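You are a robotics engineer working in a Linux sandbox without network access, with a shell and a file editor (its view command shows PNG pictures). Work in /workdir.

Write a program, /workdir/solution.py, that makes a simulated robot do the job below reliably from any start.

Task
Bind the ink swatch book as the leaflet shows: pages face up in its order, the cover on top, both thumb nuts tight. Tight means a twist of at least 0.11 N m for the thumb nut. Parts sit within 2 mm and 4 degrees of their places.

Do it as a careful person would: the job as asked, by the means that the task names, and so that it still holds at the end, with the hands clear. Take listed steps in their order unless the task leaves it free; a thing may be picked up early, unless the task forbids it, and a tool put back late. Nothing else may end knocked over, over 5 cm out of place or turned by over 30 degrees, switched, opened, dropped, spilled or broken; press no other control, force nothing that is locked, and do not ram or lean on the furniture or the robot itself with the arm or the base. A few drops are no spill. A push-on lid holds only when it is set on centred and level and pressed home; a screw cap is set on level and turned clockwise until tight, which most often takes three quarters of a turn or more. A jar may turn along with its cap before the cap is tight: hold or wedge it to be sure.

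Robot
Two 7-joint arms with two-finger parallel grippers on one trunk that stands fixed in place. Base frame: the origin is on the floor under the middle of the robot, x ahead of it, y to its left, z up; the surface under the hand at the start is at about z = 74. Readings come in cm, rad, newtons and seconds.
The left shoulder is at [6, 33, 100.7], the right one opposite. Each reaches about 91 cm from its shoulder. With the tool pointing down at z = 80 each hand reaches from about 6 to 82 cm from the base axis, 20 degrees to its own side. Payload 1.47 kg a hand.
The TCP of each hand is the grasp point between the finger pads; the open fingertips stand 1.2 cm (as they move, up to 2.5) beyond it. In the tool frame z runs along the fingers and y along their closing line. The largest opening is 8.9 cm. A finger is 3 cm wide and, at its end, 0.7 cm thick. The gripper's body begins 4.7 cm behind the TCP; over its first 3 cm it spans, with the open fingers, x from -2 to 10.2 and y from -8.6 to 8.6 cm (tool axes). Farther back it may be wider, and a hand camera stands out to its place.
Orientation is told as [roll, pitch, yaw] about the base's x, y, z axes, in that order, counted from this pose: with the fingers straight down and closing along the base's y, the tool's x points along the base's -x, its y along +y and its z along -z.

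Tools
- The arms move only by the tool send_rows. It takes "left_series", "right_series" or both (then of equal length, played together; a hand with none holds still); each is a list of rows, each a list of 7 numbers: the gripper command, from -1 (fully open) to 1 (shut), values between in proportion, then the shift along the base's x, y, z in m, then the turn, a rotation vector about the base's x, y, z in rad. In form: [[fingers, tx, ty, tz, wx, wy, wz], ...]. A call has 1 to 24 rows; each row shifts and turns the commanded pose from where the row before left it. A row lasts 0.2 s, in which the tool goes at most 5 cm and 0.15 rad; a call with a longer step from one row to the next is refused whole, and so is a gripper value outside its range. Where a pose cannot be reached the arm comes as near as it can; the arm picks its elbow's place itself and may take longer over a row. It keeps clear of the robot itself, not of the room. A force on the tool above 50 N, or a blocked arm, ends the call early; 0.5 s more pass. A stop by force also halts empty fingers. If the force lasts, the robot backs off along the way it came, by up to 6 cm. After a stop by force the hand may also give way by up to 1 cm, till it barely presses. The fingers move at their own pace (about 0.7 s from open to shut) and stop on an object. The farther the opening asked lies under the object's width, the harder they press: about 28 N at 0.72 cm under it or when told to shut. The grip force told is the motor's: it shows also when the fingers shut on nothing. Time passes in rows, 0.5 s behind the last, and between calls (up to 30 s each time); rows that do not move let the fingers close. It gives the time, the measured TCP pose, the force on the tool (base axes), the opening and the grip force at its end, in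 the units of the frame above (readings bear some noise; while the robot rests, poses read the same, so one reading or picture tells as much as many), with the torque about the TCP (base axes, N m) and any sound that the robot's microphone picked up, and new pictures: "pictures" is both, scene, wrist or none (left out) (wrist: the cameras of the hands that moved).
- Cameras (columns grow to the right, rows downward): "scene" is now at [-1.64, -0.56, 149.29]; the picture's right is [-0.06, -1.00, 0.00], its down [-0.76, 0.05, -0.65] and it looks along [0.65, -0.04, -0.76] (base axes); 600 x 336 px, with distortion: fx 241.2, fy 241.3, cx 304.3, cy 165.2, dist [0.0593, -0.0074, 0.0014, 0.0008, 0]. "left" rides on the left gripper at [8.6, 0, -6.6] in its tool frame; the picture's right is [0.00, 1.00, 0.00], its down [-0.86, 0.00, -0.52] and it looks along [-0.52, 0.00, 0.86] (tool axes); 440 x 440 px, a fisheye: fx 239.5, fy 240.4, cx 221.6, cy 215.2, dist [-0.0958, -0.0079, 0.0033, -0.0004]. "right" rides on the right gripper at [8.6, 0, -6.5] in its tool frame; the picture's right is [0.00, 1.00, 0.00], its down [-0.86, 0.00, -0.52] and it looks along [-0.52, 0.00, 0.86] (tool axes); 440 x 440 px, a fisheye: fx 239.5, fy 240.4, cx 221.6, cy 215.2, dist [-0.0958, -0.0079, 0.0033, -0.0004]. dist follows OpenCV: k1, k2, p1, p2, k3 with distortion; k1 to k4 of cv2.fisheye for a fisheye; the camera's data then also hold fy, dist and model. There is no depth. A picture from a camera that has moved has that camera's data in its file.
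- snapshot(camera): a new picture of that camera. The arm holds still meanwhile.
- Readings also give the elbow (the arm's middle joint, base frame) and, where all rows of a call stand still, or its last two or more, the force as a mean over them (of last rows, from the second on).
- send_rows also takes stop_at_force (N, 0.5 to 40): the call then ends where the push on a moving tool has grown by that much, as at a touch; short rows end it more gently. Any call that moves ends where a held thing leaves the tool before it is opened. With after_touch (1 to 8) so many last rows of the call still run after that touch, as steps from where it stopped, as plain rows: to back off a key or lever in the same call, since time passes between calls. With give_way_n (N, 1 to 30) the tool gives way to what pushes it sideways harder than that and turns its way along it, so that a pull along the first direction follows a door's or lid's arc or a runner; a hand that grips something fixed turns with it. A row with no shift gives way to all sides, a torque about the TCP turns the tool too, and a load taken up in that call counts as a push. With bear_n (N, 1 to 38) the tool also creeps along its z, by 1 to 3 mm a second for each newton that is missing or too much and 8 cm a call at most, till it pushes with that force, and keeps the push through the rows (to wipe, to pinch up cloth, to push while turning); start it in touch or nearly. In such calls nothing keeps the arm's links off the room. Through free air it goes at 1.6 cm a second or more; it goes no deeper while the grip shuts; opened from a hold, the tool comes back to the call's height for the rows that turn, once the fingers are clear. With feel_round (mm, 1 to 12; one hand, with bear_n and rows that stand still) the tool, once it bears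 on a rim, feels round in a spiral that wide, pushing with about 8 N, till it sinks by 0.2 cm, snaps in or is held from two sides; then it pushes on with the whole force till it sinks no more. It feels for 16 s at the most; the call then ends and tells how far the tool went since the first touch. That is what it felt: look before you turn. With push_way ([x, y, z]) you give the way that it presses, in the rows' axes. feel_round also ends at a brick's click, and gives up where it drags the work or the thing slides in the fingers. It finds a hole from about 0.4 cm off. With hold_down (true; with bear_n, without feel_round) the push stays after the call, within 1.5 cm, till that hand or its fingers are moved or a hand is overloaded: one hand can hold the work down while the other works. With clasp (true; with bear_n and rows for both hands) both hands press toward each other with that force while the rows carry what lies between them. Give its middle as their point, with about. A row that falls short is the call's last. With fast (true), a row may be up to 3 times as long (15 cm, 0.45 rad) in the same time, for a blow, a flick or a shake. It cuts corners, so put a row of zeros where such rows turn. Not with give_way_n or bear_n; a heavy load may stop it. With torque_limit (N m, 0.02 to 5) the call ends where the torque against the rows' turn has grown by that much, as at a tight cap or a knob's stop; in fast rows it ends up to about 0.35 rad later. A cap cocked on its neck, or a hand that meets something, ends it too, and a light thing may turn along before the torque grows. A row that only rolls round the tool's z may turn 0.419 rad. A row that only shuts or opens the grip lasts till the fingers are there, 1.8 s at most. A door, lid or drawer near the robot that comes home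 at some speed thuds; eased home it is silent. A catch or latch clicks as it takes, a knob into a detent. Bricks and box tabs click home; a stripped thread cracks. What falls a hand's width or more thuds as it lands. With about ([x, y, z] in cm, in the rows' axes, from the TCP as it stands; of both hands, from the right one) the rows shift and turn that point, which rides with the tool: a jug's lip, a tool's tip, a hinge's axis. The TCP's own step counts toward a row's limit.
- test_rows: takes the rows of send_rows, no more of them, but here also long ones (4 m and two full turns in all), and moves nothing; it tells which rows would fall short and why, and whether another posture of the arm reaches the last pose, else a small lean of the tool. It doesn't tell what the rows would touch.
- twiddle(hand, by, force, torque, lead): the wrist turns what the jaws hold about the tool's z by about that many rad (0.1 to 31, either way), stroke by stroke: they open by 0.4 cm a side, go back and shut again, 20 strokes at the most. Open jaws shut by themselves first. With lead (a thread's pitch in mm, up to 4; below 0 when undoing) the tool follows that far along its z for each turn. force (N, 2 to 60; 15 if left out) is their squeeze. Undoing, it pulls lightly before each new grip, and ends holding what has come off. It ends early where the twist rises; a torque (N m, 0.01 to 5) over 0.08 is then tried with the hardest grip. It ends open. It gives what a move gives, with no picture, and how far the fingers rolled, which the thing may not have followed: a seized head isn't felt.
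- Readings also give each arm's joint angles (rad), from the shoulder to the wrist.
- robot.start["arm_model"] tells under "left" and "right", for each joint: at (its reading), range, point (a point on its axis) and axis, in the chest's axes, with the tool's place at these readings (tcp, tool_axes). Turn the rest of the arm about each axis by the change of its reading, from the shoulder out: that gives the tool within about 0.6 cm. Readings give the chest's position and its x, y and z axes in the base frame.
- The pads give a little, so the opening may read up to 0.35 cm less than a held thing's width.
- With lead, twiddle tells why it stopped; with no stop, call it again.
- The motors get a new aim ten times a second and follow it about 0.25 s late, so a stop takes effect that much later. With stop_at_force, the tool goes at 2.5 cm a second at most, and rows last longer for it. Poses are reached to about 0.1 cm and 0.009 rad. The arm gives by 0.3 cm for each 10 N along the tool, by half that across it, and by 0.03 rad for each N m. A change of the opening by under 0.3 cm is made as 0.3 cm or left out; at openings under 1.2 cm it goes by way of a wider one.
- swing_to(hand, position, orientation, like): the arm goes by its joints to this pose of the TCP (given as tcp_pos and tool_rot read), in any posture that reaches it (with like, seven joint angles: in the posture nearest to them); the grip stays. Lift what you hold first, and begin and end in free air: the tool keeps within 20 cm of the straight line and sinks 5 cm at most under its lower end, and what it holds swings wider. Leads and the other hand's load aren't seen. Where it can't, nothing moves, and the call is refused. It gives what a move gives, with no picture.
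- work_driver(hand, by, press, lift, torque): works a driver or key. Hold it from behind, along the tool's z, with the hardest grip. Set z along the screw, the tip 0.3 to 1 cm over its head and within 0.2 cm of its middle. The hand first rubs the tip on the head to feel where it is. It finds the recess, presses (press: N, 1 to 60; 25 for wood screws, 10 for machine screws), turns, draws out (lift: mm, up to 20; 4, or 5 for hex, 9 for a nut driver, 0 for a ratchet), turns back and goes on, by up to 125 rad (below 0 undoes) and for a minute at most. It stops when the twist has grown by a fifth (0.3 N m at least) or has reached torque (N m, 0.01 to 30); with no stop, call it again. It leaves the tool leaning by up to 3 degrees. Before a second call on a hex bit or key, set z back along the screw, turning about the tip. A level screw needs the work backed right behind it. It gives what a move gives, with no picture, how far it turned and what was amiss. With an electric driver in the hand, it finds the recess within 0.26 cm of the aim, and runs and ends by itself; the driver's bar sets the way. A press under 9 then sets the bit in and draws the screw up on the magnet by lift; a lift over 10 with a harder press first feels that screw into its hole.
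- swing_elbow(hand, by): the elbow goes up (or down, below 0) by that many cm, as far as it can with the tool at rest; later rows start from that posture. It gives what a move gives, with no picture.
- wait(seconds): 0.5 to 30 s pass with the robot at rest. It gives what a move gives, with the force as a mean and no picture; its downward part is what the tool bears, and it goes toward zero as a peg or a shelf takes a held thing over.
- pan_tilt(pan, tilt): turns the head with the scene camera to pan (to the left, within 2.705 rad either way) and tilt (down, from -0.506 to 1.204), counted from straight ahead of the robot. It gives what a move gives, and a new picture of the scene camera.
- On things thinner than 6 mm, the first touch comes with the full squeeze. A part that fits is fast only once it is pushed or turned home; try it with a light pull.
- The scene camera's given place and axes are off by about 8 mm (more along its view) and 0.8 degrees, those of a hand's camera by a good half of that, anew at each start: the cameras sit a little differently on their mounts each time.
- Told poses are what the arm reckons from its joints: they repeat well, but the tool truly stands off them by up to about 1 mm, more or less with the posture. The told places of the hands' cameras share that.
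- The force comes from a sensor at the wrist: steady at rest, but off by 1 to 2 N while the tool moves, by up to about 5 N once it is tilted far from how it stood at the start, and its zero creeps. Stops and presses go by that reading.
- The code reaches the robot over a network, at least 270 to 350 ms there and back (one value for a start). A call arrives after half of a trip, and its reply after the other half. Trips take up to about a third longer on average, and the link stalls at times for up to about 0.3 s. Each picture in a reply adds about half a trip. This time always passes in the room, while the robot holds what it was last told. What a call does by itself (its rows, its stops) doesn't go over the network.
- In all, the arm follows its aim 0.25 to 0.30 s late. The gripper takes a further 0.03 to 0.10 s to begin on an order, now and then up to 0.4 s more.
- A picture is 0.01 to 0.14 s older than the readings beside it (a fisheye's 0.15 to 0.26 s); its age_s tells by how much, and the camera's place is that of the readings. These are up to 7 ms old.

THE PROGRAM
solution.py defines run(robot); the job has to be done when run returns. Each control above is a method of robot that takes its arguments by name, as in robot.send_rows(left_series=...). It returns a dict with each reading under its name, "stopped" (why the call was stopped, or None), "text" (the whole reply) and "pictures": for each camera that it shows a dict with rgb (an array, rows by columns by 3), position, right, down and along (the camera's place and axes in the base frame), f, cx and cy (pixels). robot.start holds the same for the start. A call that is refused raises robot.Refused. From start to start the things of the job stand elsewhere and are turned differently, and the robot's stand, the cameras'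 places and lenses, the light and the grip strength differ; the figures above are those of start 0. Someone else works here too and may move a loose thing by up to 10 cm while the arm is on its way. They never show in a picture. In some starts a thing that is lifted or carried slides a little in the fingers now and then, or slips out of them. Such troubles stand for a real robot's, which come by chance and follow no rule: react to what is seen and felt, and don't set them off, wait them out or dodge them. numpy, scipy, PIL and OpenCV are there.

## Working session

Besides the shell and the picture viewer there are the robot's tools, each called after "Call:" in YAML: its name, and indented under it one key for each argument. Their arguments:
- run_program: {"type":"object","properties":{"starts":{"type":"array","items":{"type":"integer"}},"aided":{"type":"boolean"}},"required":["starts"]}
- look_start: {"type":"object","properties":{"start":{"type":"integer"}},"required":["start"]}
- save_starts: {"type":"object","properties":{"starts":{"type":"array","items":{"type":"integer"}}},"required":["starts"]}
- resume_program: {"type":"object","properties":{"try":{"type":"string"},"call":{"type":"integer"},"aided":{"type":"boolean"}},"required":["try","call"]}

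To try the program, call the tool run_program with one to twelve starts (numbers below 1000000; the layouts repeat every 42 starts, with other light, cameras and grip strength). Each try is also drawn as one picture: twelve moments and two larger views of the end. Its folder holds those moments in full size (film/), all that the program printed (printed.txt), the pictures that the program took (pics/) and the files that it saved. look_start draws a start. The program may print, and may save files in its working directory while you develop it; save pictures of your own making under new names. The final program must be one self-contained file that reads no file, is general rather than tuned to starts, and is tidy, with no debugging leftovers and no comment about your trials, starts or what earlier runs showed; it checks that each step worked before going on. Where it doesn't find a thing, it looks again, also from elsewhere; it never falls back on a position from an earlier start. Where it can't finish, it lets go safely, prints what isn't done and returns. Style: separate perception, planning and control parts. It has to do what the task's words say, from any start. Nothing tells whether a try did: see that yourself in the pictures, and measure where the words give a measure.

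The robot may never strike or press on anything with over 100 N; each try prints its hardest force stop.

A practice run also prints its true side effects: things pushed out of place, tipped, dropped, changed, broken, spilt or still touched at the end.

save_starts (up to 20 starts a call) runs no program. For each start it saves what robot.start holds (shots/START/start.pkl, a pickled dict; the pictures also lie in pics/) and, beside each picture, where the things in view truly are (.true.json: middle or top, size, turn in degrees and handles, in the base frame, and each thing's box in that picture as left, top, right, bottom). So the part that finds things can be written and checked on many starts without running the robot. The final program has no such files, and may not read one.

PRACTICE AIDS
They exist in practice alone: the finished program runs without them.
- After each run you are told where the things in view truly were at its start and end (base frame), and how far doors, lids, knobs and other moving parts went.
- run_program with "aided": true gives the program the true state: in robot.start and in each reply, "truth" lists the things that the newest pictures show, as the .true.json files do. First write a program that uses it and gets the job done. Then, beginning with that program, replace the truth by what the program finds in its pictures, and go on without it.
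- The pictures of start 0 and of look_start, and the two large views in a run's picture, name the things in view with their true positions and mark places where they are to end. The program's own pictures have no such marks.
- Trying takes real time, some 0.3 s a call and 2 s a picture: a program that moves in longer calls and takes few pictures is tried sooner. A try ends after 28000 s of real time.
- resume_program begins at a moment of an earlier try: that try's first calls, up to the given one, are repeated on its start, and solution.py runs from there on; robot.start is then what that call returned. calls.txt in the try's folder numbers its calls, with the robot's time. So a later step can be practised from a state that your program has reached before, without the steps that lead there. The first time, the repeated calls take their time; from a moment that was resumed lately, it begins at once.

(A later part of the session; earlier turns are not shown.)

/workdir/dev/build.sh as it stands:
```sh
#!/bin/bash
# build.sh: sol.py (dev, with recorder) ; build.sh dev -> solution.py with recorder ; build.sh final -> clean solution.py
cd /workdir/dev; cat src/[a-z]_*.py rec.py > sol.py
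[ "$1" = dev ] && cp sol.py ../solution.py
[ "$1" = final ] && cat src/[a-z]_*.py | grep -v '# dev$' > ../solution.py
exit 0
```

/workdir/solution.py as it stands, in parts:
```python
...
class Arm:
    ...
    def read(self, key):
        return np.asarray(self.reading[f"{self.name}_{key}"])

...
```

```bash
cd /workdir/dev; cat src/f_job.py
```

```text
# =============================================================================
# The job
# =============================================================================

ATTEMPTS = 16
# How far under a thing's width the fingers are sent.
SHEET_SQUEEZE, TIP_SQUEEZE, NUT_SQUEEZE, SPIN_SQUEEZE = 0.45, 0.34, 0.75, 0.5
LEAST_TWIST, AMPLE_TWIST = 0.125, 0.205  # N m, both with a margin over the 0.11 that counts as tight


class Bench:
    """Both arms and what they know of the table."""

    def __init__(self, robot):
        self.robot = robot
        self.arms = {name: Arm(robot, name) for name in ("left", "right")}
        self.at_work = set(self.arms)
        self.layout = Layout()
        self.order = None

    @property
    def reaches(self):
        return {name: arm.reach for name, arm in self.arms.items()}

    def use(self, hand):
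        """One arm, with the other out of its way."""
        for other in self.at_work - {hand}:
            self.arms[other].park(self.layout)
        self.at_work = {hand}
        return self.arms[hand]

    def hands_near(self, place):
        return sorted(self.arms, key=lambda hand: np.linalg.norm(self.arms[hand].reach.shoulder - place))

    def look_from(self, arm, place, wrist, lean=0.0):
        """A picture with the tool as near a place as may be; a wrist angle above 0 turns the camera inward."""
        place = np.asarray(place, float)
        arm.travel(pose_of(place, tool_axes(arm.reach.yaw_for(place, -arm.side * wrist), lean)), self.layout)
        return arm.look()

    def recover(self, trouble):
        """Frees the hands after a step has failed."""
        trace("TROUBLE", trouble)  # dev
        for arm in (self.arms[hand] for hand in self.at_work):
            if arm.grip < arm.opening - 0.15:
                self.let_down(arm)
            arm.follow([shifted(arm.target, 4 * Z)], pace=1)
            if isinstance(trouble, Stuck):
                arm.unwind()
            arm.set_fingers(FULL_OPENING)

    def let_down(self, arm):
        """Lowers what a hand holds till it rests on something, and lets go."""
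        arm.lower(shifted(arm.target, -max(0.0, self.layout.headroom(arm.target, arm.opening) - 0.1) * Z), 4)
        arm.set_fingers(arm.opening + 1)

    def set_aside(self, arm, load):
        """Puts what a hand holds down on the mat, to be taken afresh."""
        arm.travel(plan_setting_aside(arm.target, load, arm.reach, self.layout), self.layout)
        self.let_down(arm)

    def persist(self, step, *arguments):
        """Repeats a step till it gives a result."""
        reason = "it would not go"
        self.layout.mishaps = 0
        for _ in range(ATTEMPTS):
            try:
                result = step(*arguments)
                if result:
                    return result
            except (Trouble, ValueError, cv2.error) as trouble:  # the last two: a picture with too little to fit
                reason = trouble
                self.layout.mishaps += 1
                with suppress(Trouble):
                    self.recover(trouble)
        raise Trouble(reason)

    def withdraw(self):
        for arm in self.arms.values():
            arm.park(self.layout)
            arm.set_fingers(FULL_OPENING)
        return True

    # ---- Getting to know the table

    def get_bearings(self):
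        self.persist(self.find_board)
        for hand in self.arms:
            self.persist(self.calibrate_camera, hand)
            self.order = self.order or self.persist(self.read_order)
            self.survey([hand])
            self.persist(self.feel_height, hand)

    def find_board(self):
        """Finds the binding frame from high above, from one place after another."""
        for arm in self.arms.values():
            arm.swing_home()
        for (x, y), arm in product(((48, 24), (58, 14), (42, 12), (58, 36)), self.arms.values()):
            arm.move(inverse(arm.board) @ pose_of((x, y * arm.side, 100), tool_axes(0.4 * arm.side)))
            frame = find_frame([arm.look()], (30, 45), 1.5)
            if frame is not None:
                board = arm.board @ levelled(frame, 0.0)
                for each in self.arms.values():
                    each.board = board
                return True
        raise Trouble("the binding board is not in sight")

    def calibrate_camera(self, hand):
        arm = self.use(hand)
        stances = ((2.3, 0), (1.2, -0.35), (1.2, 0.5), (0, 0), (-1.2, 0.3), (-2.0, 0))
        arm.mount, board = calibrate([self.look_from(arm, (0, 0, 8), wrist, lean) for wrist, lean in stances])
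        arm.board = arm.board @ board
        trace("calibrated", hand, arm.board[:3, 3], yaw_of(arm.board), arm.mount[:3, 3])  # dev
        return True

    def feel_height(self, hand):
        """Corrects the heights that a camera tells by a light touch on the mat."""
        arm = self.use(hand)
        arm.set_fingers(2.0)
        touches = (pinch(spot, tool_axes(arm.reach.yaw_for(spot, -1.2 * arm.side)), arm.opening)
                   for spot in self.layout.free_spots(Rect(0, 6.0, 6.0), -4 * X))
        touch = next((pose for pose in touches if arm.reach.slack(pose) > 1), None)
        if touch is None:
            raise Trouble("there is no bare mat to touch")
        arm.travel(touch, self.layout)
        if arm.lower(shifted(touch, 0.7 * Z), 4, pace=0.5) or not arm.lower(shifted(touch, -0.8 * Z), 3, pace=0.07):
            raise Trouble("the mat is not at the height that the pictures tell")
        error = pose_of((arm.tool[2, 3] - touch[2, 3]) * Z)
        camera = inverse(arm.board) @ camera_pose(self.robot.snapshot(camera=hand)["pictures"][hand])
        arm.board, arm.mount = arm.board @ error, inverse(camera) @ error @ camera @ arm.mount
        trace("felt", hand, error[2, 3], arm.board[2, 3], arm.read("ft_force"))  # dev
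        arm.rise(3)
        arm.set_fingers(FULL_OPENING)
        return True

    def overviews(self, hand):
        arm = self.use(hand)
        arm.set_fingers(FULL_OPENING)
        return [self.look_from(arm, (x, y * arm.side, 15), wrist, 0.25)
                for x, y, wrist in ((0, 5, 0.6), (2, 20, 0.8), (-10, 20, 1.2), (-14, 4, 0.6))]

    def survey(self, hands):
        """Notes the loose sheets and nuts on these hands' sides of the table."""
        for hand in hands:
            views, layout = self.overviews(hand), self.layout
            side = self.arms[hand].side
            for sheet in (sheet for sheet in PAGES + [COVER] if sheet not in layout.bound):
                pose = find_sheet(views, sheet, (BOARD.x, 15 * side, RISER_Z), (26, 26), layout.drawings())
                if pose is not None and (pose[1, 3] * side > -3 or sheet not in layout.sheets):
                    self.note_sheet(sheet, pose)
            seen = [place for place in spot_nuts(views, layout.not_nuts()) if place[1] * side > -3]
            layout.nuts = seen + [place for place in layout.nuts if place[1] * side < 0
                                  and all(np.linalg.norm(place - other) > 2 for other in seen)]
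            trace("survey", hand, {s.name: p[:3, 3] for s, p in layout.sheets.items()}, layout.nuts)  # dev

    def note_sheet(self, sheet, pose):
        pose = self.layout.sheets[sheet] = settled_sheet(pose)
        if abs(pose[2, 3] - RISER_Z - SHEET_THICKNESS) < 0.5 and outside(FRAME, pose[:3, 3]) > 3:
            self.layout.risers.setdefault(sheet, levelled(pose, RISER_Z))
        return pose

    def read_order(self):
        """The pages from the bottom up, as the leaflet shows them."""
        for (y, lean), hand in product(((0, -0.6), (-10, -0.6), (-18, -0.5), (6, -0.4)), self.arms):
            reading = read_leaflet(self.look_from(self.use(hand), (-4, y, 19), 2.4, lean))
            if reading:
                order, self.layout.leaflet = reading
                return order
        raise Trouble("the leaflet cannot be read")


class SheetWork:
    """Puts one sheet onto the posts."""

    def __init__(self, bench, sheet):
        self.bench, self.layout, self.sheet = bench, bench.layout, sheet
        self.width = sheet.outline.depth  # between the fingers
        self.place = self.layout.place_of(sheet)

    def attempt(self):
        """Brings the sheet one move nearer to its place; tells whether it is there."""
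        pose = self.locate()
        if not self.threaded(pose):
            move = plan_sheet_move(self.sheet, pose, self.bench.reaches, self.layout.without(self.sheet))
            trace("plan", self.sheet.name, move.hand, move.cost, pose[:3, 3], pose[2, :2], move.hold[:3, 3], move.hold[:3, 2], move.goal[:3, 3])  # dev
            arm, self.width = self.bench.use(move.hand), span(self.sheet, move.hold)
            pose = self.lay(arm, self.pick(arm, pose, move.hold), move.goal)
        if self.threaded(pose) and not self.seated(pose):
            self.press_down()
        elif self.threaded(pose):
            del self.layout.sheets[self.sheet]
            self.layout.bound.append(self.sheet)
        return self.sheet in self.layout.bound

    def threaded(self, pose):
        holes = carry(pose, holes_of(self.sheet))
        misses = (holes - list(POSTS.values()))[:, :2]
        return np.linalg.norm(misses, axis=1).max() < 0.22 and holes[:, 2].max() < POST_TIP_Z - 0.1

    def seated(self, pose):
        return np.all(carry(pose, holes_of(self.sheet))[:, 2] < self.place[2, 3] + 0.45)

    def sighting(self, view, guess):
        """The sheet's pose as a close picture shows it against the binding frame, or None."""
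        pose = track_sheet([view], self.sheet, guess)
        if pose is None or outside(FRAME, pose[:3, 3]) > 0:
            return pose
        error = sighting_error(view, [(pose, grown(self.sheet.outline, 0.2))])
        trace("sighting", (inverse(error) @ pose)[:3, 3], difference(inverse(error) @ pose, guess), error[:3, 3])  # dev
        return inverse(error) @ pose

    def locate(self):
        """The sheet's pose from close by; if it has gone from where it was, the table is searched."""
        if self.sheet not in self.layout.sheets or self.layout.mishaps % 4 == 3:
            self.bench.survey(self.bench.arms)
        last = self.layout.sheets.pop(self.sheet, None)
        if last is not None:
            arm = self.bench.use(self.bench.hands_near(last[:3, 3])[0])
            arm.set_fingers(FULL_OPENING)
            view = self.bench.look_from(arm, (*last[:2, 3], 10), -0.4)
            for height in (min(last[2, 3], 1.0), MAT_Z, 1.6):
                pose = find_sheet([view], self.sheet, (*last[:2, 3], height), (13, 13), self.layout.drawings())
                if pose is not None:
                    pose = track_sheet([view, self.bench.look_from(arm, (*pose[:2, 3], 8), 1.4)], self.sheet, pose)
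                if pose is not None:
                    return self.note(pose)
        raise Trouble(f"the {self.sheet.name} sheet is not in sight")

    def note(self, pose):
        noted = self.bench.note_sheet(self.sheet, pose)
        return pose if self.threaded(pose) else noted

    def pick(self, arm, pose, hold):
        """Takes the sheet by its long edges; gives the tool's pose in the sheet's axes."""
        arm.travel(pose @ hold, self.layout)
        arm.set_fingers(self.width + SHEET_PLAY)
        arm.move(shifted(pose @ hold, 2 * Z))
        latest = self.sighting(arm.look(), pose)
        if latest is None or np.any(gap(latest, pose) > (0.7, 0.2)):
            raise Trouble(f"the {self.sheet.name} sheet has moved")
        tool = self.note(pose @ levelled(inverse(pose) @ latest, 0.0)) @ hold
        arm.move(shifted(tool, 1.3 * Z))
        touched = arm.lower(tool, 5)
        if touched and arm.tool[2, 3] > tool[2, 3] + 0.2:
            raise Trouble("the fingers met something on the way down")
        if self.layout.without(self.sheet).headroom(tool, self.width + SHEET_PLAY) < 0.45:
            self.pinch_up(arm)
        else:
            arm.take(self.width, SHEET_SQUEEZE)
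        return hold @ inverse(tool) @ arm.tool

    def pinch_up(self, arm):
        """Feels for the surface under a sheet and closes in gently, lest the fingertips ride up on it."""
        arm.lower(shifted(arm.target, -0.75 * Z), 3, pace=0.07)
        arm.follow([shifted(arm.target, (tip_depth(self.width) - tip_depth(arm.opening) - 0.1) * Z)])
        for play in (TIP_SQUEEZE, 0):
            arm.set_fingers(self.width + play)
        arm.take(self.width, TIP_SQUEEZE)

    def held(self, arm, hold):
        """The pose of the sheet in the fingers."""
        pose = self.sighting(arm.look(), arm.tool @ inverse(hold)) if arm.holds(self.width) else None
        if pose is None:
            raise Trouble(f"the {self.sheet.name} sheet has slipped")
        return pose

    def lay(self, arm, hold, goal):
        """Carries the sheet to a pose, lets go and gives the pose that it is then seen in."""
        del self.layout.sheets[self.sheet]
        try:
            arm.rise(1.5, pace=0.8)
            arm.travel(goal @ hold, self.layout)
            if self.threaded(goal):
                hold = self.thread(arm, hold)
        except Trouble as trouble:
            if arm.holds(self.width) and not isinstance(trouble, Stuck):
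                self.bench.set_aside(arm, self.sheet.outline)
            raise
        else:
            down = goal @ hold
            arm.lower(shifted(down, max(0.0, 0.1 - self.layout.headroom(down, self.width)) * Z), 6)
        finally:
            self.layout.sheets[self.sheet] = levelled(arm.tool @ inverse(hold), RISER_Z)
        arm.set_fingers(self.sheet.outline.depth + SHEET_PLAY)
        arm.rise(3, pace=1)
        arm.set_fingers(FULL_OPENING)
        pose = self.sighting(arm.look(), levelled(goal, goal[2, 3]))
        if pose is None:
            raise Trouble(f"the {self.sheet.name} sheet is not where it was laid")
        return self.note(pose)

    def thread(self, arm, hold):
        """Lines the sheet up over the posts and lowers it onto their tips; gives the hold as it then is."""
        over = levelled(self.place, POST_TIP_Z + 0.6)
        arm.move(shifted(over @ hold, 0.5 * Z))
        for _ in range(8):
            hold, former = inverse(flattened(self.held(arm, hold))) @ arm.tool, hold
            if tilt_of(hold @ pose_of(axes=TOOL_DOWN)) > 0.55 or arm.reach.slack(over @ hold) < -0.4:
                break
            arm.move(over @ hold, pace=0.5)
            if np.any(gap(hold, former) > (0.5, 0.1)):
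                continue
            arm.lower(levelled(self.place, POST_TIP_Z - 0.5) @ hold, 4, pace=0.12)
            if self.threaded(self.held(arm, hold)):
                return hold
            arm.move(over @ hold, pace=0.5)
        raise Trouble(f"the {self.sheet.name} sheet does not go onto the posts")

    def press_down(self):
        """Pushes a sheet that hangs on the posts down between them."""
        arm = self.bench.use(self.bench.hands_near(POST_X * X)[0])
        spot = np.array([POST_X, 0, self.place[2, 3]])
        push = pinch(spot, tool_axes(arm.reach.yaw_for(spot, 0), min(0.6, turning_lean(POST_X * X, arm.reach))), 2.0)
        arm.travel(push, self.layout)
        arm.set_fingers(2.0)
        arm.lower(shifted(push, -0.3 * Z), 4, pace=0.15)
        arm.rise(3)


class NutWork:
    """Puts a thumb nut onto one post and tightens it."""

    def __init__(self, bench, name):
        self.bench, self.layout, self.name = bench, bench.layout, name
        self.post = POSTS[name]
        self.seat = len(self.layout.bound) * SHEET_THICKNESS + NUT_FOOT
        self.height = THREAD_TOP_Z + NUT_FOOT  # of the nut's middle
        self.hand = min(bench.hands_near(self.post), key=lambda hand: turning_lean(self.post, bench.reaches[hand]))
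        self.layout.nuts.sort(key=lambda place: -place[1] * self.post[1])

    def attempt(self):
        """Brings a nut one step nearer to being tight on the post; tells whether it is."""
        if self.name not in self.layout.capped:
            self.fetch()
        return self.name in self.layout.capped and self.screw_down()

    def locate(self):
        """The pose of a loose nut from close by; it is no longer listed in the layout."""
        if not self.layout.nuts:
            self.bench.survey(self.bench.arms)
        if not self.layout.nuts:
            raise Trouble("no loose nut is in sight")
        place = self.layout.nuts.pop(0)
        arm = self.bench.use(self.bench.hands_near(place)[0])
        arm.set_fingers(FULL_OPENING)
        sightings = []
        for _ in range(7):
            view = self.bench.look_from(arm, (*place[:2], 4.6), (-1.6, 0.2, 2.0)[len(sightings)])
            spots = [spot for spot in spot_nuts([view], self.layout.not_nuts()) if np.linalg.norm(spot - place) < 13
                     and all(np.linalg.norm(spot - other) > 2 for other in self.layout.nuts)]
            if not spots:
                break
            spot = min(spots, key=lambda spot: np.linalg.norm(spot - place))
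            place, sightings = (place, sightings + [(view, spot)]) if np.linalg.norm(spot - place) < 3 else (spot, [])
            if len(sightings) == 3:
                pose = measure_nut(*zip(*sightings))
                if pose is not None:
                    trace("nut", pose[:3, 3], pose[:3, 2])  # dev
                    return settled_nut(pose, self.layout)
                place, sightings = spot, []
        raise Trouble("a nut is not where it was seen")

    def fetch(self):
        """Sets a nut on the post, or else stands it upright where it can be taken there."""
        nut, reaches = self.locate(), self.bench.reaches
        for name, post in POSTS.items():
            if np.linalg.norm((nut[:3, 3] - post)[:2]) < 0.6 and abs(nut[2, 2]) > 0.9:
                return self.layout.capped.append(name)
        hands = self.bench.hands_near(nut[:3, 3])
        for hand in (hands[0], self.hand):
            grasp = plan_nut_to_post(nut, self.post, reaches[hand], self.layout)
            if grasp:
                _, lean, tool = grasp
                return self.carry(self.bench.use(hand), nut, tool, self.set_on_post, lean)
        for hand in hands:
            righting = plan_righting(nut, reaches[hand], self.layout)
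            if righting:
                _, tool, lean = righting
                goal = plan_staging(nut, tool, lean, hand, reaches, self.layout)
                trace("stage", hand, tool[:3, 2], reaches[hand].wrist(tool), carry(inverse(tool), nut[:3, 3]), lean, goal[:3, 3])  # dev
                return self.carry(self.bench.use(hand), nut, tool, self.set_on_mat, goal)
        raise Trouble("a nut lies where the fingers cannot take it")

    def carry(self, arm, nut, tool, put, *how):
        """Takes the nut and puts it somewhere; unless that is the post, notes where it is left."""
        try:
            put(arm, self.pick(arm, nut, tool), *how)
        except Trouble as trouble:
            if arm.holds(2 * NUT_RADIUS) and not isinstance(trouble, Stuck):
                self.bench.set_aside(arm, NUT_OUTLINE)
            raise
        finally:
            if self.name not in self.layout.capped:
                self.layout.nuts.insert(0, carry(arm.tool, 2 * Z) * [1, 1, 0])

    def pick(self, arm, nut, tool):
        """Takes and lifts the nut; gives its middle in tool axes."""
        arm.travel(tool, self.layout)
        arm.set_fingers(NUT_OPENING)
        arm.move(shifted(tool, 2.2 * Z))
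        seen = track_nut(arm.look(), nut, (1, 1, abs(nut[2, 2]) < 0.99))
        if seen is None or np.linalg.norm((seen - nut[:3, 3])[:2]) > 0.6:
            raise Trouble("the nut has moved")
        if arm.lower(tool, 4) and arm.tool[2, 3] > tool[2, 3] + 0.3:
            raise Trouble("the fingers met something on the way down")
        arm.take(2 * NUT_RADIUS, NUT_SQUEEZE)
        held = carry(inverse(arm.tool), nut[:3, 3]) * [1, 0, 1]
        arm.rise(2, pace=0.8)
        return held

    def set_on_mat(self, arm, _, goal):
        arm.travel(goal, self.layout)
        arm.move(shifted(goal, 1.2 * Z), pace=1.5)
        arm.lower(goal, 4, pace=0.15)
        arm.set_fingers(NUT_OPENING)
        arm.rise(3, pace=1)
        arm.travel(arm.reach.tool_at(arm.reach.coordinates(arm.target) * [1, 1, 1, 0, 0, 1]), self.layout)
        if arm.wrist_folded:
            arm.unwind()

    def set_on_post(self, arm, held, lean):
        """Lowers the held nut onto the post's tip and gives it its first turn."""
        yaws = stroke_yaws(self.post, lean, arm.reach)
        yaws = yaws[max(0, len(yaws) // 2 - 12):][:25]

        def holding(height, yaw, aside=0.0):
            axes = tool_axes(yaw, lean)
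            return pose_of(self.post + height * Z + aside - axes @ held, axes)

        over, self.height = POST_TIP_Z + NUT_FOOT + 0.35, THREAD_TOP_Z + NUT_FOOT
        arm.travel(holding(over, yaws[0]), self.layout)
        for aside in (0, 0, 0, *0.1 * circle(4)):
            arm.move(holding(over + 0.3, yaws[0]), pace=0.5)
            aside = aside - self.offset_in_fingers(arm, held)
            arm.move(holding(over, yaws[0], aside))
            arm.lower(holding(self.height - 0.5, yaws[0], aside), 3, pace=0.08)
            height = carry(arm.tool, held)[2]
            trace("set on", aside, carry(arm.tool, held), arm.read("ft_force"))  # dev
            if self.caught(arm):
                break
        else:
            raise Trouble("the nut does not go onto the post")
        arm.follow([holding(height - self.lead(yaws[0] - yaw), yaw) for yaw in yaws[1:]])
        arm.set_fingers(NUT_OPENING)
        self.layout.capped.append(self.name)
        self.hand = arm.name if lean == 0 else self.hand

    @staticmethod
    def caught(arm):
        """Whether the post holds the nut against a light sideways push."""
        pose = arm.target
        stopped = arm.lower(shifted(pose, 0.5 * pose[:3, 1]), 3, pace=0.06)
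        trace("caught", stopped, difference(arm.tool, pose)[0], arm.read("ft_force"))  # dev
        arm.move(pose, pace=0.15)
        return stopped

    def offset_in_fingers(self, arm, held):
        """How far the held nut is from where the arm has it; a picture tells that best across its line of sight."""
        view, expected = arm.look(), carry(arm.tool, held)
        seen = track_nut(view, pose_of(expected), (1, 1, 0))
        if seen is None or np.linalg.norm(seen - expected) > 0.22 or not arm.holds(2 * NUT_RADIUS):
            raise Trouble("the nut has slipped")
        seen = carry(inverse(sighting_error(view, self.layout.book())), seen)
        axes = arm.tool[:3, :3]
        return axes @ ((seen - expected) @ axes * [0.3, 0.9, 0])

    @staticmethod
    def lead(angle):
        return angle * THREAD_PITCH / (2 * np.pi)

    def screw_down(self):
        """Runs the nut down the post stroke by stroke and tightens it; tells whether it is tight on the cover."""
        arm = self.bench.use(self.hand)
        lean = turning_lean(self.post, arm.reach)
        yaws = stroke_yaws(self.post, lean, arm.reach)
        quick = dict(spin=0.41) if lean == 0 else {}
        every = 4 if lean == 0 else 1

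        def stroke():
            return [nut_hold(self.post + (self.height - self.lead(yaws[0] - yaw)) * Z, yaw, lean, bite=0.2)
                    for yaw in yaws]

        arm.travel(stroke()[0], self.layout)
        self.height = np.clip(self.seen_height(arm), self.seat, self.height)
        arm.set_fingers(NUT_OPENING)
        if arm.lower(stroke()[0], 4):
            raise Trouble("the fingers met something on the way down")
        for _ in range(int(1.2 / self.lead(yaws[0] - yaws[-1]))):
            arm.take(2 * NUT_RADIUS, SPIN_SQUEEZE)
            stiff = arm.follow(stroke()[every::every], torque_limit=0.09, **quick)
            turned = self.wind_back(arm, stroke(), every, **quick)
            self.height = max(self.seat, self.height - self.lead(turned))
            arm.move(stroke()[0])
            if stiff or self.height == self.seat:
                if self.tighten(arm, stroke()):
                    arm.set_fingers(NUT_OPENING)
                    arm.rise(2.5, pace=0.8)
                    return self.seen_height(arm) < self.seat + 0.3
                self.wind_back(arm, stroke(), every, **quick)
        raise Trouble("the nut does not come tight")

    @staticmethod
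    def reached(arm, stroke):
        """The number of the pose in a stroke that the hand has come to."""
        return int(np.argmin([gap(pose, arm.target)[1] for pose in stroke]))

    def wind_back(self, arm, stroke, every, **options):
        """Opens the fingers and turns them back to the start of a stroke; gives the angle."""
        arm.set_fingers(NUT_OPENING)
        last = self.reached(arm, stroke)
        arm.move(stroke[last])
        arm.move(*stroke[last::-every], stroke[0], **options)
        return last * gap(stroke[0], stroke[1])[1]

    def tighten(self, arm, stroke):
        """Turns the nut with the hardest grip, in the end step by step; tells whether it bore enough twist."""
        arm.rest()
        zero = arm.twist
        arm.take(2 * NUT_RADIUS, 2 * NUT_RADIUS)
        if not arm.follow(stroke[1:-10], torque_limit=0.11):
            return False
        twists = [0.0, 0.0]
        for pose in stroke[self.reached(arm, stroke) + 1:][:28]:
            arm.follow([pose])
            twists = sorted(twists + [arm.twist - zero])[-2:]
            trace("twist", arm.twist - zero, arm.read("gripper_force"))  # dev
            if min(twists) > AMPLE_TWIST:
                break
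        return min(twists) > LEAST_TWIST

    def seen_height(self, arm):
        """How high the nut on the post is in a picture from where the hand is."""
        arm.set_fingers(FULL_OPENING)
        seen = track_nut(arm.look(), pose_of(self.post + self.height * Z), (0, 0, 1))
        if seen is None:
            self.layout.capped.remove(self.name)
            self.layout.nuts.insert(0, self.post)
            raise Trouble("the nut is not on its post")
        return seen[2]


def run(robot):
    bench = Bench(robot)
    undone = [f"the {sheet.name} sheet is not on the posts" for sheet in PAGES + [COVER]]
    undone += [f"the {name} nut is not tight" for name in POSTS]
    try:
        bench.get_bearings()
        for sheet in bench.order + [COVER]:
            bench.persist(SheetWork(bench, sheet).attempt)
            undone.remove(f"the {sheet.name} sheet is not on the posts")
        checkpoint(bench)  # dev
        for name in POSTS:
            bench.persist(NutWork(bench, name).attempt)
            undone.remove(f"the {name} nut is not tight")
    except Trouble as trouble:
        print(f"Stopped, as {trouble}. Not done: {'; '.join(undone)}.")
    with suppress(Trouble):
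        bench.persist(bench.withdraw)
```

```bash
cd /workdir/dev; cat src/e_arm.py rec.py dropexp.py show.py mkexp.py; ls /workdir /workdir/*/ | head -60
```

```text
# =============================================================================
# Control
# =============================================================================

class Arm:
    """One arm with its gripper and camera. Each arm has its own estimate of where the board is."""

    HOME_POSTURE = [0.2, 0.3, 0, 1.7, 0, 1.1, -2.55]

    def __init__(self, robot, name):
        self.robot, self.name = robot, name
        self.side = 1 if name == "left" else -1
        self.reading = robot.start
        self.board, self.mount = pose_of((60, 0, TABLE_GUESS - TABLE_Z)), np.eye(4)
        self.grip, self.aim = FULL_OPENING, self.measured

    def read(self, key):
        return np.asarray(self.reading[f"{self.name}_{key}"])

    @property
    def measured(self):
        """The tool's pose in the base frame."""
        return pose_of(self.read("tcp_pos"), Rotation.from_euler("xyz", self.read("tool_rot")).as_matrix() @ TOOL_DOWN)

    @property
    def tool(self):
        return inverse(self.board) @ self.measured

    @property
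    def target(self):
        return inverse(self.board) @ self.aim

    @property
    def opening(self):
        return float(self.read("opening"))

    @property
    def twist(self):
        return float(self.read("wrist_torque")[2])

    @property
    def wrist_folded(self):
        return self.read("joint angles")[5] < 0.2 or abs(self.read("joint angles")[4]) > 1.6

    @property
    def reach(self):
        return Reach(carry(inverse(self.board), (6, 33 * self.side, 100.7)))

    def track_aim(self, gain=1.0):
        """Rows count from the commanded pose, which is not told: it is estimated from where the tool arrives."""
        shift, turn = difference(self.measured, self.aim)
        self.aim = pose_of(self.aim[:3, 3] + gain * shift, rotation(gain * turn) @ self.aim[:3, :3])

    def call(self, control, **arguments):
        try:
            self.reading = getattr(self.robot, control)(**arguments)
        except self.robot.Refused as refusal:
            self.track_aim()
            raise Stuck(f"the {self.name} arm refused to move") from refusal

    def send(self, steps, **options):
        """Plays steps (shift and turn in the base frame); gives the reason if they were stopped."""
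        fingers = float(np.clip(1 - 2 * self.grip / FULL_OPENING, -1, 1))
        rows = [[fingers, *map(float, shift / 100), *map(float, turn)] for shift, turn in steps]
        for first in range(0, len(rows), 24):
            self.call("send_rows", **{f"{self.name}_series": rows[first:first + 24]}, **options)
            if self.reading["stopped"]:
                trace("stopped", self.name, self.reading["stopped"][30:62], self.reading["stopped"][-22:], self.tool[:3, 3], self.read("ft_force"))  # dev
                self.track_aim()
                return self.reading["stopped"]
        return None

    def follow(self, poses, pace=4.0, spin=0.14, **options):
        """Moves through poses, by at most `pace` and `spin` a row; gives the reason if it was stopped."""
        steps = []
        for pose in poses:
            shift, turn = difference(self.board @ pose, self.aim)
            count = int(np.ceil(max(np.linalg.norm(shift) / pace, np.linalg.norm(turn) / spin, 0.1)))
            steps += [(shift / count, turn / count)] * count
            self.aim = self.board @ pose
        return self.send(steps, **options)

    def move(self, *poses, **options):
        """Moves through free air and comes to rest."""
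        stopped = self.follow(poses + poses[-1:], **options)
        if stopped and "left the tool" in stopped:
            raise Trouble("a part has slipped from the fingers")
        if stopped or np.any(gap(self.measured, self.aim) > (0.7, 0.06)):
            trace("short", self.name, gap(self.measured, self.aim), self.read("joint angles"), self.target[:3, 3], [l for l in self.reading["text"].split("\n") if "reach" in l])  # dev
            self.track_aim()
            raise Stuck(f"the {self.name} hand did not arrive")
        self.track_aim(0.4)

    def rise(self, height, **options):
        self.move(shifted(self.target, height * Z), **options)

    def lower(self, pose, force, pace=0.25):
        """Moves slowly to a pose; tells whether it met something on the way."""
        return self.follow([pose], pace=pace, stop_at_force=force) is not None

    def travel(self, goal, layout):
        """Rises to free air and goes to the free air nearest to a pose."""
        self.move(*route(self.target, goal, max(self.grip, self.opening), self.reach, layout))

    def set_fingers(self, width):
        if width != self.grip:
            self.grip = width
            self.send([(np.zeros(3), np.zeros(3))] * 2)

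    def take(self, width, squeeze):
        """Shuts the fingers on a thing of this width and checks that it is there."""
        self.set_fingers(width - squeeze)
        trace("take", self.name, width, self.opening, self.read("gripper_force"), self.read("ft_force"))  # dev
        if not self.holds(width):
            raise Trouble("the fingers missed")

    def holds(self, width):
        return self.read("gripper_force") > 2 and abs(self.opening - width) < 0.45

    def rest(self):
        self.call("wait", seconds=0.5)

    def look(self):
        picture = self.robot.snapshot(camera=self.name)["pictures"][self.name]
        view = View(picture, self.board, self.mount, self.tool, self.opening)
        view.balance_on_mat()
        self.robot.note("look", self.name, self.board, self.mount, self.tool, self.opening)  # dev
        return view

    def swing_home(self):
        """Goes high over the arm's own side of the table, with the elbow up and the wrist unwound."""
        self.call("swing_to", hand=self.name, position=[48, 24 * self.side, 100],
                  orientation=[0, 0, 0.4 * self.side], like=self.HOME_POSTURE)
        self.track_aim()

    def unwind(self):
        """Goes up from the table and home, to get out of an awkward posture."""
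        self.follow([shifted(self.target, 8 * Z + 4 * self.reach.inward(self.target[:3, 3]))], pace=2)
        self.swing_home()

    def park(self, layout):
        """Goes out of the other hand's way."""
        place = carry(inverse(self.board), (52, 42 * self.side, 97))
        self.travel(self.reach.tool_at(np.r_[place, 0, 0, self.reach.wrist(self.target).clip(-2, 2)]), layout)


# ---- development only: recording proxy
import pickle as _pk, traceback as _tb
np.set_printoptions(precision=3, suppress=True, linewidth=250, legacy='1.25')
CAP = 1700
class _Rec:
    def __init__(s, robot):
        s._r = robot; s.start = robot.start; s.Refused = robot.Refused; s.log = [('start', {}, robot.start)]; s.notes = []; s.t = 0
    def __getattr__(s, name):
        def call(**kw):
            try: o = getattr(s._r, name)(**kw)
            except s.Refused as e:
                s.log.append((name, kw, {'refused': str(e)})); trace('REFUSED', e); raise
            s.t = o.get('time_s', s.t)
            s.log.append((name, kw, o))
            if 'heard' in o['text'] or 'sound' in o['text']: trace('SOUND', [l for l in o['text'].split('\n') if 'heard' in l or 'sound' in l])
            if s.t > CAP: raise SystemExit
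            return o
        return call
    def note(s, *a): s.notes.append((len(s.log) - 1,) + a)
    def save(s): _pk.dump((s.log, s.notes), open('log.pkl', 'wb'))
_R = None
def trace(*a):
    if _R is None: return
    with open('trace.txt', 'a') as f:
        print(len(_R.log) - 1, '%.0f' % _R.t, *[round(float(v), 3) if isinstance(v, float) else str(v).replace('array', '') for v in a], file=f)
def checkpoint(bench):
    L = bench.layout
    trace('CHECKPOINT')
    _pk.dump(dict(call=len(_R.log) - 1, arms={n: dict(board=a.board, mount=a.mount, grip=a.grip, aim=a.aim) for n, a in bench.arms.items()}, at_work=bench.at_work, leaflet=L.leaflet, nuts=L.nuts, capped=L.capped, risers={s.name: p for s, p in L.risers.items()}), open('state%d.pkl' % (len(_R.log) - 1), 'wb'))
_run = run
def run(robot):
    global _R
    _R = _Rec(robot)
    try: _run(_R)
    except BaseException: trace(_tb.format_exc()[-700:]); print('EXC')
    finally: _R.save()

# ---- experiment: let every sheet go once on the way, to practise the recovery
_rng = None; _dropped = set()
_lay = SheetWork.lay; _send = Arm.send
def lay(self, arm, hold, goal):
    global _rng
    if _rng is None: _rng = np.random.default_rng(int(abs(arm.robot.start['left_tcp_pos'][0]) * 100))
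    if self.sheet.name not in _dropped and self.threaded(goal):
        _dropped.add(self.sheet.name); arm.let_go = _rng.uniform(0.3, 1.0)
    try: return _lay(self, arm, hold, goal)
    finally: arm.let_go = None
def send(self, steps, **options):
    if getattr(self, 'let_go', None) is None or len(steps) < 5: return _send(self, steps, **options)
    k = int(self.let_go * (len(steps) - 1)); self.let_go = None
    f = lambda w: float(1 - 2 * w / FULL_OPENING)
    rows = [[f(self.grip if i < k - 1 else self.grip + 1.2), *map(float, s / 100), *map(float, t)] for i, (s, t) in enumerate(steps[:k + 1])]
    rows += [[f(self.grip + 1.2)] + [0.] * 6] * 2 + [[f(self.grip)] + [0.] * 6] * 2
    self.call('send_rows', **{self.name + '_series': rows[:24]}); self.track_aim()
    trace('DROP', k, len(steps), self.tool[:3, 3])
    return 'the held thing left the tool'
SheetWork.lay = lay; Arm.send = send
def checkpoint(bench):
    trace('CHECKPOINT'); bench.withdraw(); raise SystemExit
import sys
from data import *; from mont import mont
from sol import *
def getviews(run,s):
    log,notes=load(run,s); V={}
    for n in notes:
        if n[1]!='look': continue
        V[n[0]]=n
    return log,V
def view(log,n):
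    v=View(log[n[0]][2]['pictures'][n[2]],*n[3:7]); v.balance_on_mat(); v.board=n[3]; v.truth=log[n[0]][2].get('truth'); return v
if __name__=='__main__':
    run,s=int(sys.argv[1]),int(sys.argv[2]); log,V=getviews(run,s); ims=[]
    for c in sys.argv[3].split(','):
        k=max(k for k in V if k<=int(c)); v=view(log,V[k]); im=(v.rgb*1.3).clip(0,255).astype(np.uint8).copy()
        cv2.putText(im,str(k),(5,20),0,.7,(255,255,0),2); ims.append(im)
    mont(ims,3,sc=float(sys.argv[4]) if len(sys.argv)>4 else 1)
# mkexp.py RUN START CALL expfile : builds solution.py that restores the state and runs exp(bench)
import sys,pickle,base64
run,s,call,f=sys.argv[1:]
st=open(f'/workdir/runs/{int(run):03d}_start{s}/state{call}.pkl','rb').read()
src=open('/workdir/dev/sol.py').read()+f'''
import base64
def _run(robot):
    st=_pk.loads(base64.b64decode({base64.b64encode(st)!r}))
    bench=Bench(robot); L=bench.layout
    for n,a in bench.arms.items(): a.__dict__.update(st['arms'][n]); a.track_aim(); a.grip=a.opening
    bench.at_work=st['at_work']; L.leaflet=st['leaflet']; L.nuts=st['nuts']; L.capped=st['capped']; L.bound=PAGES+[COVER]
    L.risers={{s:st['risers'][s.name] for s in L.bound if s.name in st['risers']}}
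    exp(bench)
'''+open(f).read()
open('/workdir/solution.py','w').write(src)
/workdir:
dev
pics
runs
shots
solution.py
start0
tab.py
tab2.py
v.png
v2.png
v3.png

/workdir/dev/:
base.py
build.sh
cal.pkl
cam.py
collect.py
data.py
dropexp.py
drops.pkl
drops.py
ed.py
fit0.py
fit1.py
mkexp.py
mont.py
old
rec.py
show.py
sol.py
src
summ.py
t1.py
t10.py
t2.py
t3.py
t4.py
t5.py
t7.py
t8.py
t9.py
tdrop.py
tnut.py
tplan.py
x0.npy

/workdir/pics/:

/workdir/runs/:
002_start1
005_start0
006_start0
007_start20
007_start26
008_start10
008_start13
008_start14
008_start2
```

```bash
cd /workdir/dev; cat data.py summ.py; ./build.sh final; wc ../solution.py; python3 -c "import ast;ast.parse(open('../solution.py').read())"; grep -n "trace\|checkpoint" ../solution.py
```

```text
import pickle,glob,numpy as np
np.set_printoptions(precision=3,suppress=True,linewidth=170)
S8=[2,9,10,14,26,29,33,35,37,41,38,13]
def load(run,s): return pickle.load(open(f'/workdir/runs/{run:03d}_start{s}/log.pkl','rb'))
def shots(s,run=8):
    log,notes=load(run,s)
    return [dict(tag=n[1],hand=n[2],tool=n[3],pic=log[n[0]][2]['pictures'][n[2]],truth=log[n[0]][2]['truth']) for n in notes]
def views(s,h,tags):
    import sol
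    cal=pickle.load(open('/workdir/dev/cal.pkl','rb'))
    if (s,h) not in cal: return [],None
    m,B=cal[s,h]; V=[]
    dz=75.2-B[2,3]; B=sol.shifted(B,[0,0,dz]); m=sol.shifted(m,-dz*np.array([0,-.52,.86]))
    for q in shots(s):
        if q['hand']==h and q['tag'] in tags:
            v=sol.View(q['pic'],B,m,sol.inverse(B)@q['tool'],8.87); v.balance_on_mat(); v.truth=q['truth']; v.tag=q['tag']; V.append(v)
    return V,B
import sys,glob,re
for d in sorted(glob.glob('/workdir/runs/%03d_*'%int(sys.argv[1])),key=lambda d:int(d.split('start')[1])):
    try: L=open(d+'/trace.txt').read().strip().split('\n')
    except: continue
    tw=[];prev=False
    for l in L:
        if ' twist ' in l:
            if not prev: tw.append([])
            tw[-1].append(float(l.split()[3]))
        prev=' twist ' in l
    s=int(d.split('start')[1])
    print('==',s,'L%d'%(s%42),'t',L[-1].split()[1] if L[-1][:1].isdigit() else '?','set-on',sum('set on' in l for l in L),'stage',sum(' stage ' in l for l in L),'plans',sum(' plan ' in l for l in L),'tw',[(len(t),sorted(t)[-2:]) for t in tw][:6],open(d+'/printed.txt').read().strip()[:200])
    T=[l for l in L if re.search('TROUBLE|REFUSED|Error|short |SOUND',l)]
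    for l in T[:int(sys.argv[2]) if len(sys.argv)>2 else 8]: print('    ',l[:200].replace('TROUBLE ',''))
 1644  9116 76784 ../solution.py
```

```bash
cd /workdir/dev; sed -n '/^15[0-9] /,$p' ../runs/020_start129/trace.txt | cut -c1-220 | head -40; echo; sed -n '/^12[0-9] /,/^23[0-9] /p' ../runs/020_start138/trace.txt | cut -c1-220; python3 show.py 20 129 166,168 1.5
```

```text
155 311 stopped left  the force on the tool changed b  along as the tool got [ 4.293 20.171  2.022] [-0.3  0.4  1. ]
159 317 take left 4.2 4.21 11.4 [-0.2  0.5  3.2]
161 322 DROP 6 8 [0.736 2.141 5.833]
161 322 TROUBLE a part has slipped from the fingers
168 339 TROUBLE neither hand can take the red sheet
174 368 TROUBLE neither hand can take the red sheet
183 396 survey left {'cover': ([-3.1  , 17.966,  0.73 ]), 'blue': ([ -3.388, -17.988,   0.73 ]), 'red': ([3.331, 6.067, 1.083])} [([-13.303,  11.431,   0.   ]), ([-14.011,  17.   ,   0.   ])]
192 416 survey right {'cover': ([-3.1  , 17.966,  0.73 ]), 'blue': ([ -3.387, -18.029,   0.73 ]), 'red': ([3.331, 6.067, 1.083])} [([-13.303,  11.431,   0.   ]), ([-14.011,  17.   ,   0.   ])]
197 433 TROUBLE neither hand can take the red sheet
202 456 TROUBLE neither hand can take the red sheet
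207 478 TROUBLE neither hand can take the red sheet
212 500 TROUBLE neither hand can take the red sheet
221 522 survey left {'cover': ([-3.127, 17.976,  0.73 ]), 'blue': ([ -3.387, -18.029,   0.73 ]), 'red': ([3.307, 6.075, 1.081])} [([-13.325,  11.5  ,   0.   ]), ([-14.   ,  17.019,   0.   ])]
230 542 survey right {'cover': ([-3.127, 17.976,  0.73 ]), 'blue': ([ -3.385, -18.028,   0.73 ]), 'red': ([3.307, 6.075, 1.081])} [([-13.325,  11.5  ,   0.   ]), ([-14.   ,  17.019,   0.   ])]
235 558 TROUBLE neither hand can take the red sheet
240 580 TROUBLE neither hand can take the red sheet
245 601 TROUBLE neither hand can take the red sheet
250 622 TROUBLE neither hand can take the red sheet
259 644 survey left {'cover': ([-3.132, 17.972,  0.73 ]), 'blue': ([ -3.385, -18.028,   0.73 ]), 'red': ([3.307, 6.057, 1.04 ])} [([-13.325,  11.375,   0.   ]), ([-14.042,  17.02 ,   0.   ])]
268 664 survey right {'cover': ([-3.132, 17.972,  0.73 ]), 'blue': ([ -3.38, -18.02,   0.73]), 'red': ([3.307, 6.057, 1.04 ])} [([-13.325,  11.375,   0.   ]), ([-14.042,  17.02 ,   0.   ])]
273 680 TROUBLE neither hand can take the red sheet
278 700 TROUBLE neither hand can take the red sheet
283 720 TROUBLE neither hand can take the red sheet
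288 742 TROUBLE neither hand can take the red sheet
297 768 survey left {'cover': ([-3.123, 17.966,  0.73 ]), 'blue': ([ -3.38, -18.02,   0.73]), 'red': ([3.327, 6.064, 1.06 ])} [([-13.358,  11.408,   0.   ]), ([-14.053,  17.   ,   0.   ])]
306 789 survey right {'cover': ([-3.123, 17.966,  0.73 ]), 'blue': ([ -3.385, -18.018,   0.73 ]), 'red': ([3.327, 6.064, 1.06 ])} [([-13.358,  11.408,   0.   ]), ([-14.053,  17.   ,   0.   ])]
311 807 TROUBLE neither hand can take the red sheet

122 253 take right 4.8 4.8 12.7 [0.1 0.6 2. ]
124 258 DROP 7 9 [0.433 0.023 5.59 ]
124 258 TROUBLE a part has slipped from the fingers
130 271 plan gold right 0.15 [-2.964 -5.079  0.74 ] [-0.002 -0.039] [ 0.    -1.194  1.936] [-0.     0.1   -0.995] [0.45 0.   0.46]
134 277 sighting [-2.98  -5.084  0.754] (([-0.017, -0.005,  0.014]), ([0.001, 0.006, 0.001])) [ 0.01   0.005 -0.015]
137 284 stopped right : the force on the tool changed   along as the tool got [-2.926 -6.166  2.337] [-0.6 -0.3  0.9]
141 289 take right 4.8 4.8 10.7 [-0.3 -0.6  2.8]
145 294 sighting [0.441 0.067 3.674] (([-0.018,  0.093,  0.455]), ([ 0.008, -0.192,  0.002])) [-0.01  -0.021  0.003]
148 302 TROUBLE the gold sheet does not go onto the posts
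155 319 plan gold right 0.752 [-9.925  6.214 -0.07 ] [0. 0.] [0.    1.    2.212] [ 0.  0. -1.] [0.45 0.   0.46]
160 332 TROUBLE the gold sheet has moved
171 353 survey left {'red': ([ 4.319, 18.014,  0.73 ]), 'cover': ([-3.085, 18.01 ,  0.73 ]), 'blue': ([ -3.454, -17.967,   0.73 ]), 'gold': ([-12.23,  11.6 ,  -0.07])} [([-9.853, -5.715,  0.   ]), ([-17.281, -15.103,   0
180 376 survey right {'red': ([ 4.319, 18.014,  0.73 ]), 'cover': ([-3.085, 18.01 ,  0.73 ]), 'blue': ([ -3.434, -17.993,   0.73 ]), 'gold': ([-12.23,  11.6 ,  -0.07])} [([-9.925, -5.8  ,  0.   ]), ([-17.306, -15.106,   
185 395 plan gold right 0.756 [-12.244  11.662  -0.07 ] [0. 0.] [0.    1.    2.212] [ 0.  0. -1.] [0.45 0.   0.46]
193 415 stopped right : the force on the tool changed   along as the tool got [-12.239  12.527   1.764] [-0.5 -0.3  0.8]
197 420 take right 4.8 4.8 10.1 [-0.2 -0.6  2.4]
201 425 sighting [0.447 0.012 3.202] (([ 0.015,  0.02 , -0.003]), ([-0.006,  0.013, -0.005])) [ 0.005 -0.015  0.001]
204 430 sighting [0.424 0.011 1.639] (([-0.002,  0.013, -0.004]), ([0.004, 0.022, 0.001])) [ 0.022 -0.015 -0.007]
209 438 sighting [0.439 0.035 0.506] (([-0.011,  0.035,  0.046]), ([0.005, 0.019, 0.001])) [-0.004 -0.015  0.008]
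214 451 plan red left 0.249 [ 4.296 18.029  0.73 ] [0. 0.] [-0.065  3.     1.632] [ 0.04  -0.    -0.999] [0.75 0.   0.69]
221 464 stopped left the force on the tool changed by  along as the tool got [ 4.308 21.042  2.01 ] [-0.4 -0.3  1.2]
225 469 take left 4.206 4.2 10.4 [-0.8 -0.3  2.8]
227 474 DROP 5 8 [1.235 5.961 5.739]
227 474 TROUBLE a part has slipped from the fingers
234 491 plan red left 0.242 [2.192 8.302 1.787] [-0.001 -0.153] [-0.001  2.171  1.707] [ 0.001 -0.1   -0.995] [0.75 0.   0.69]
```

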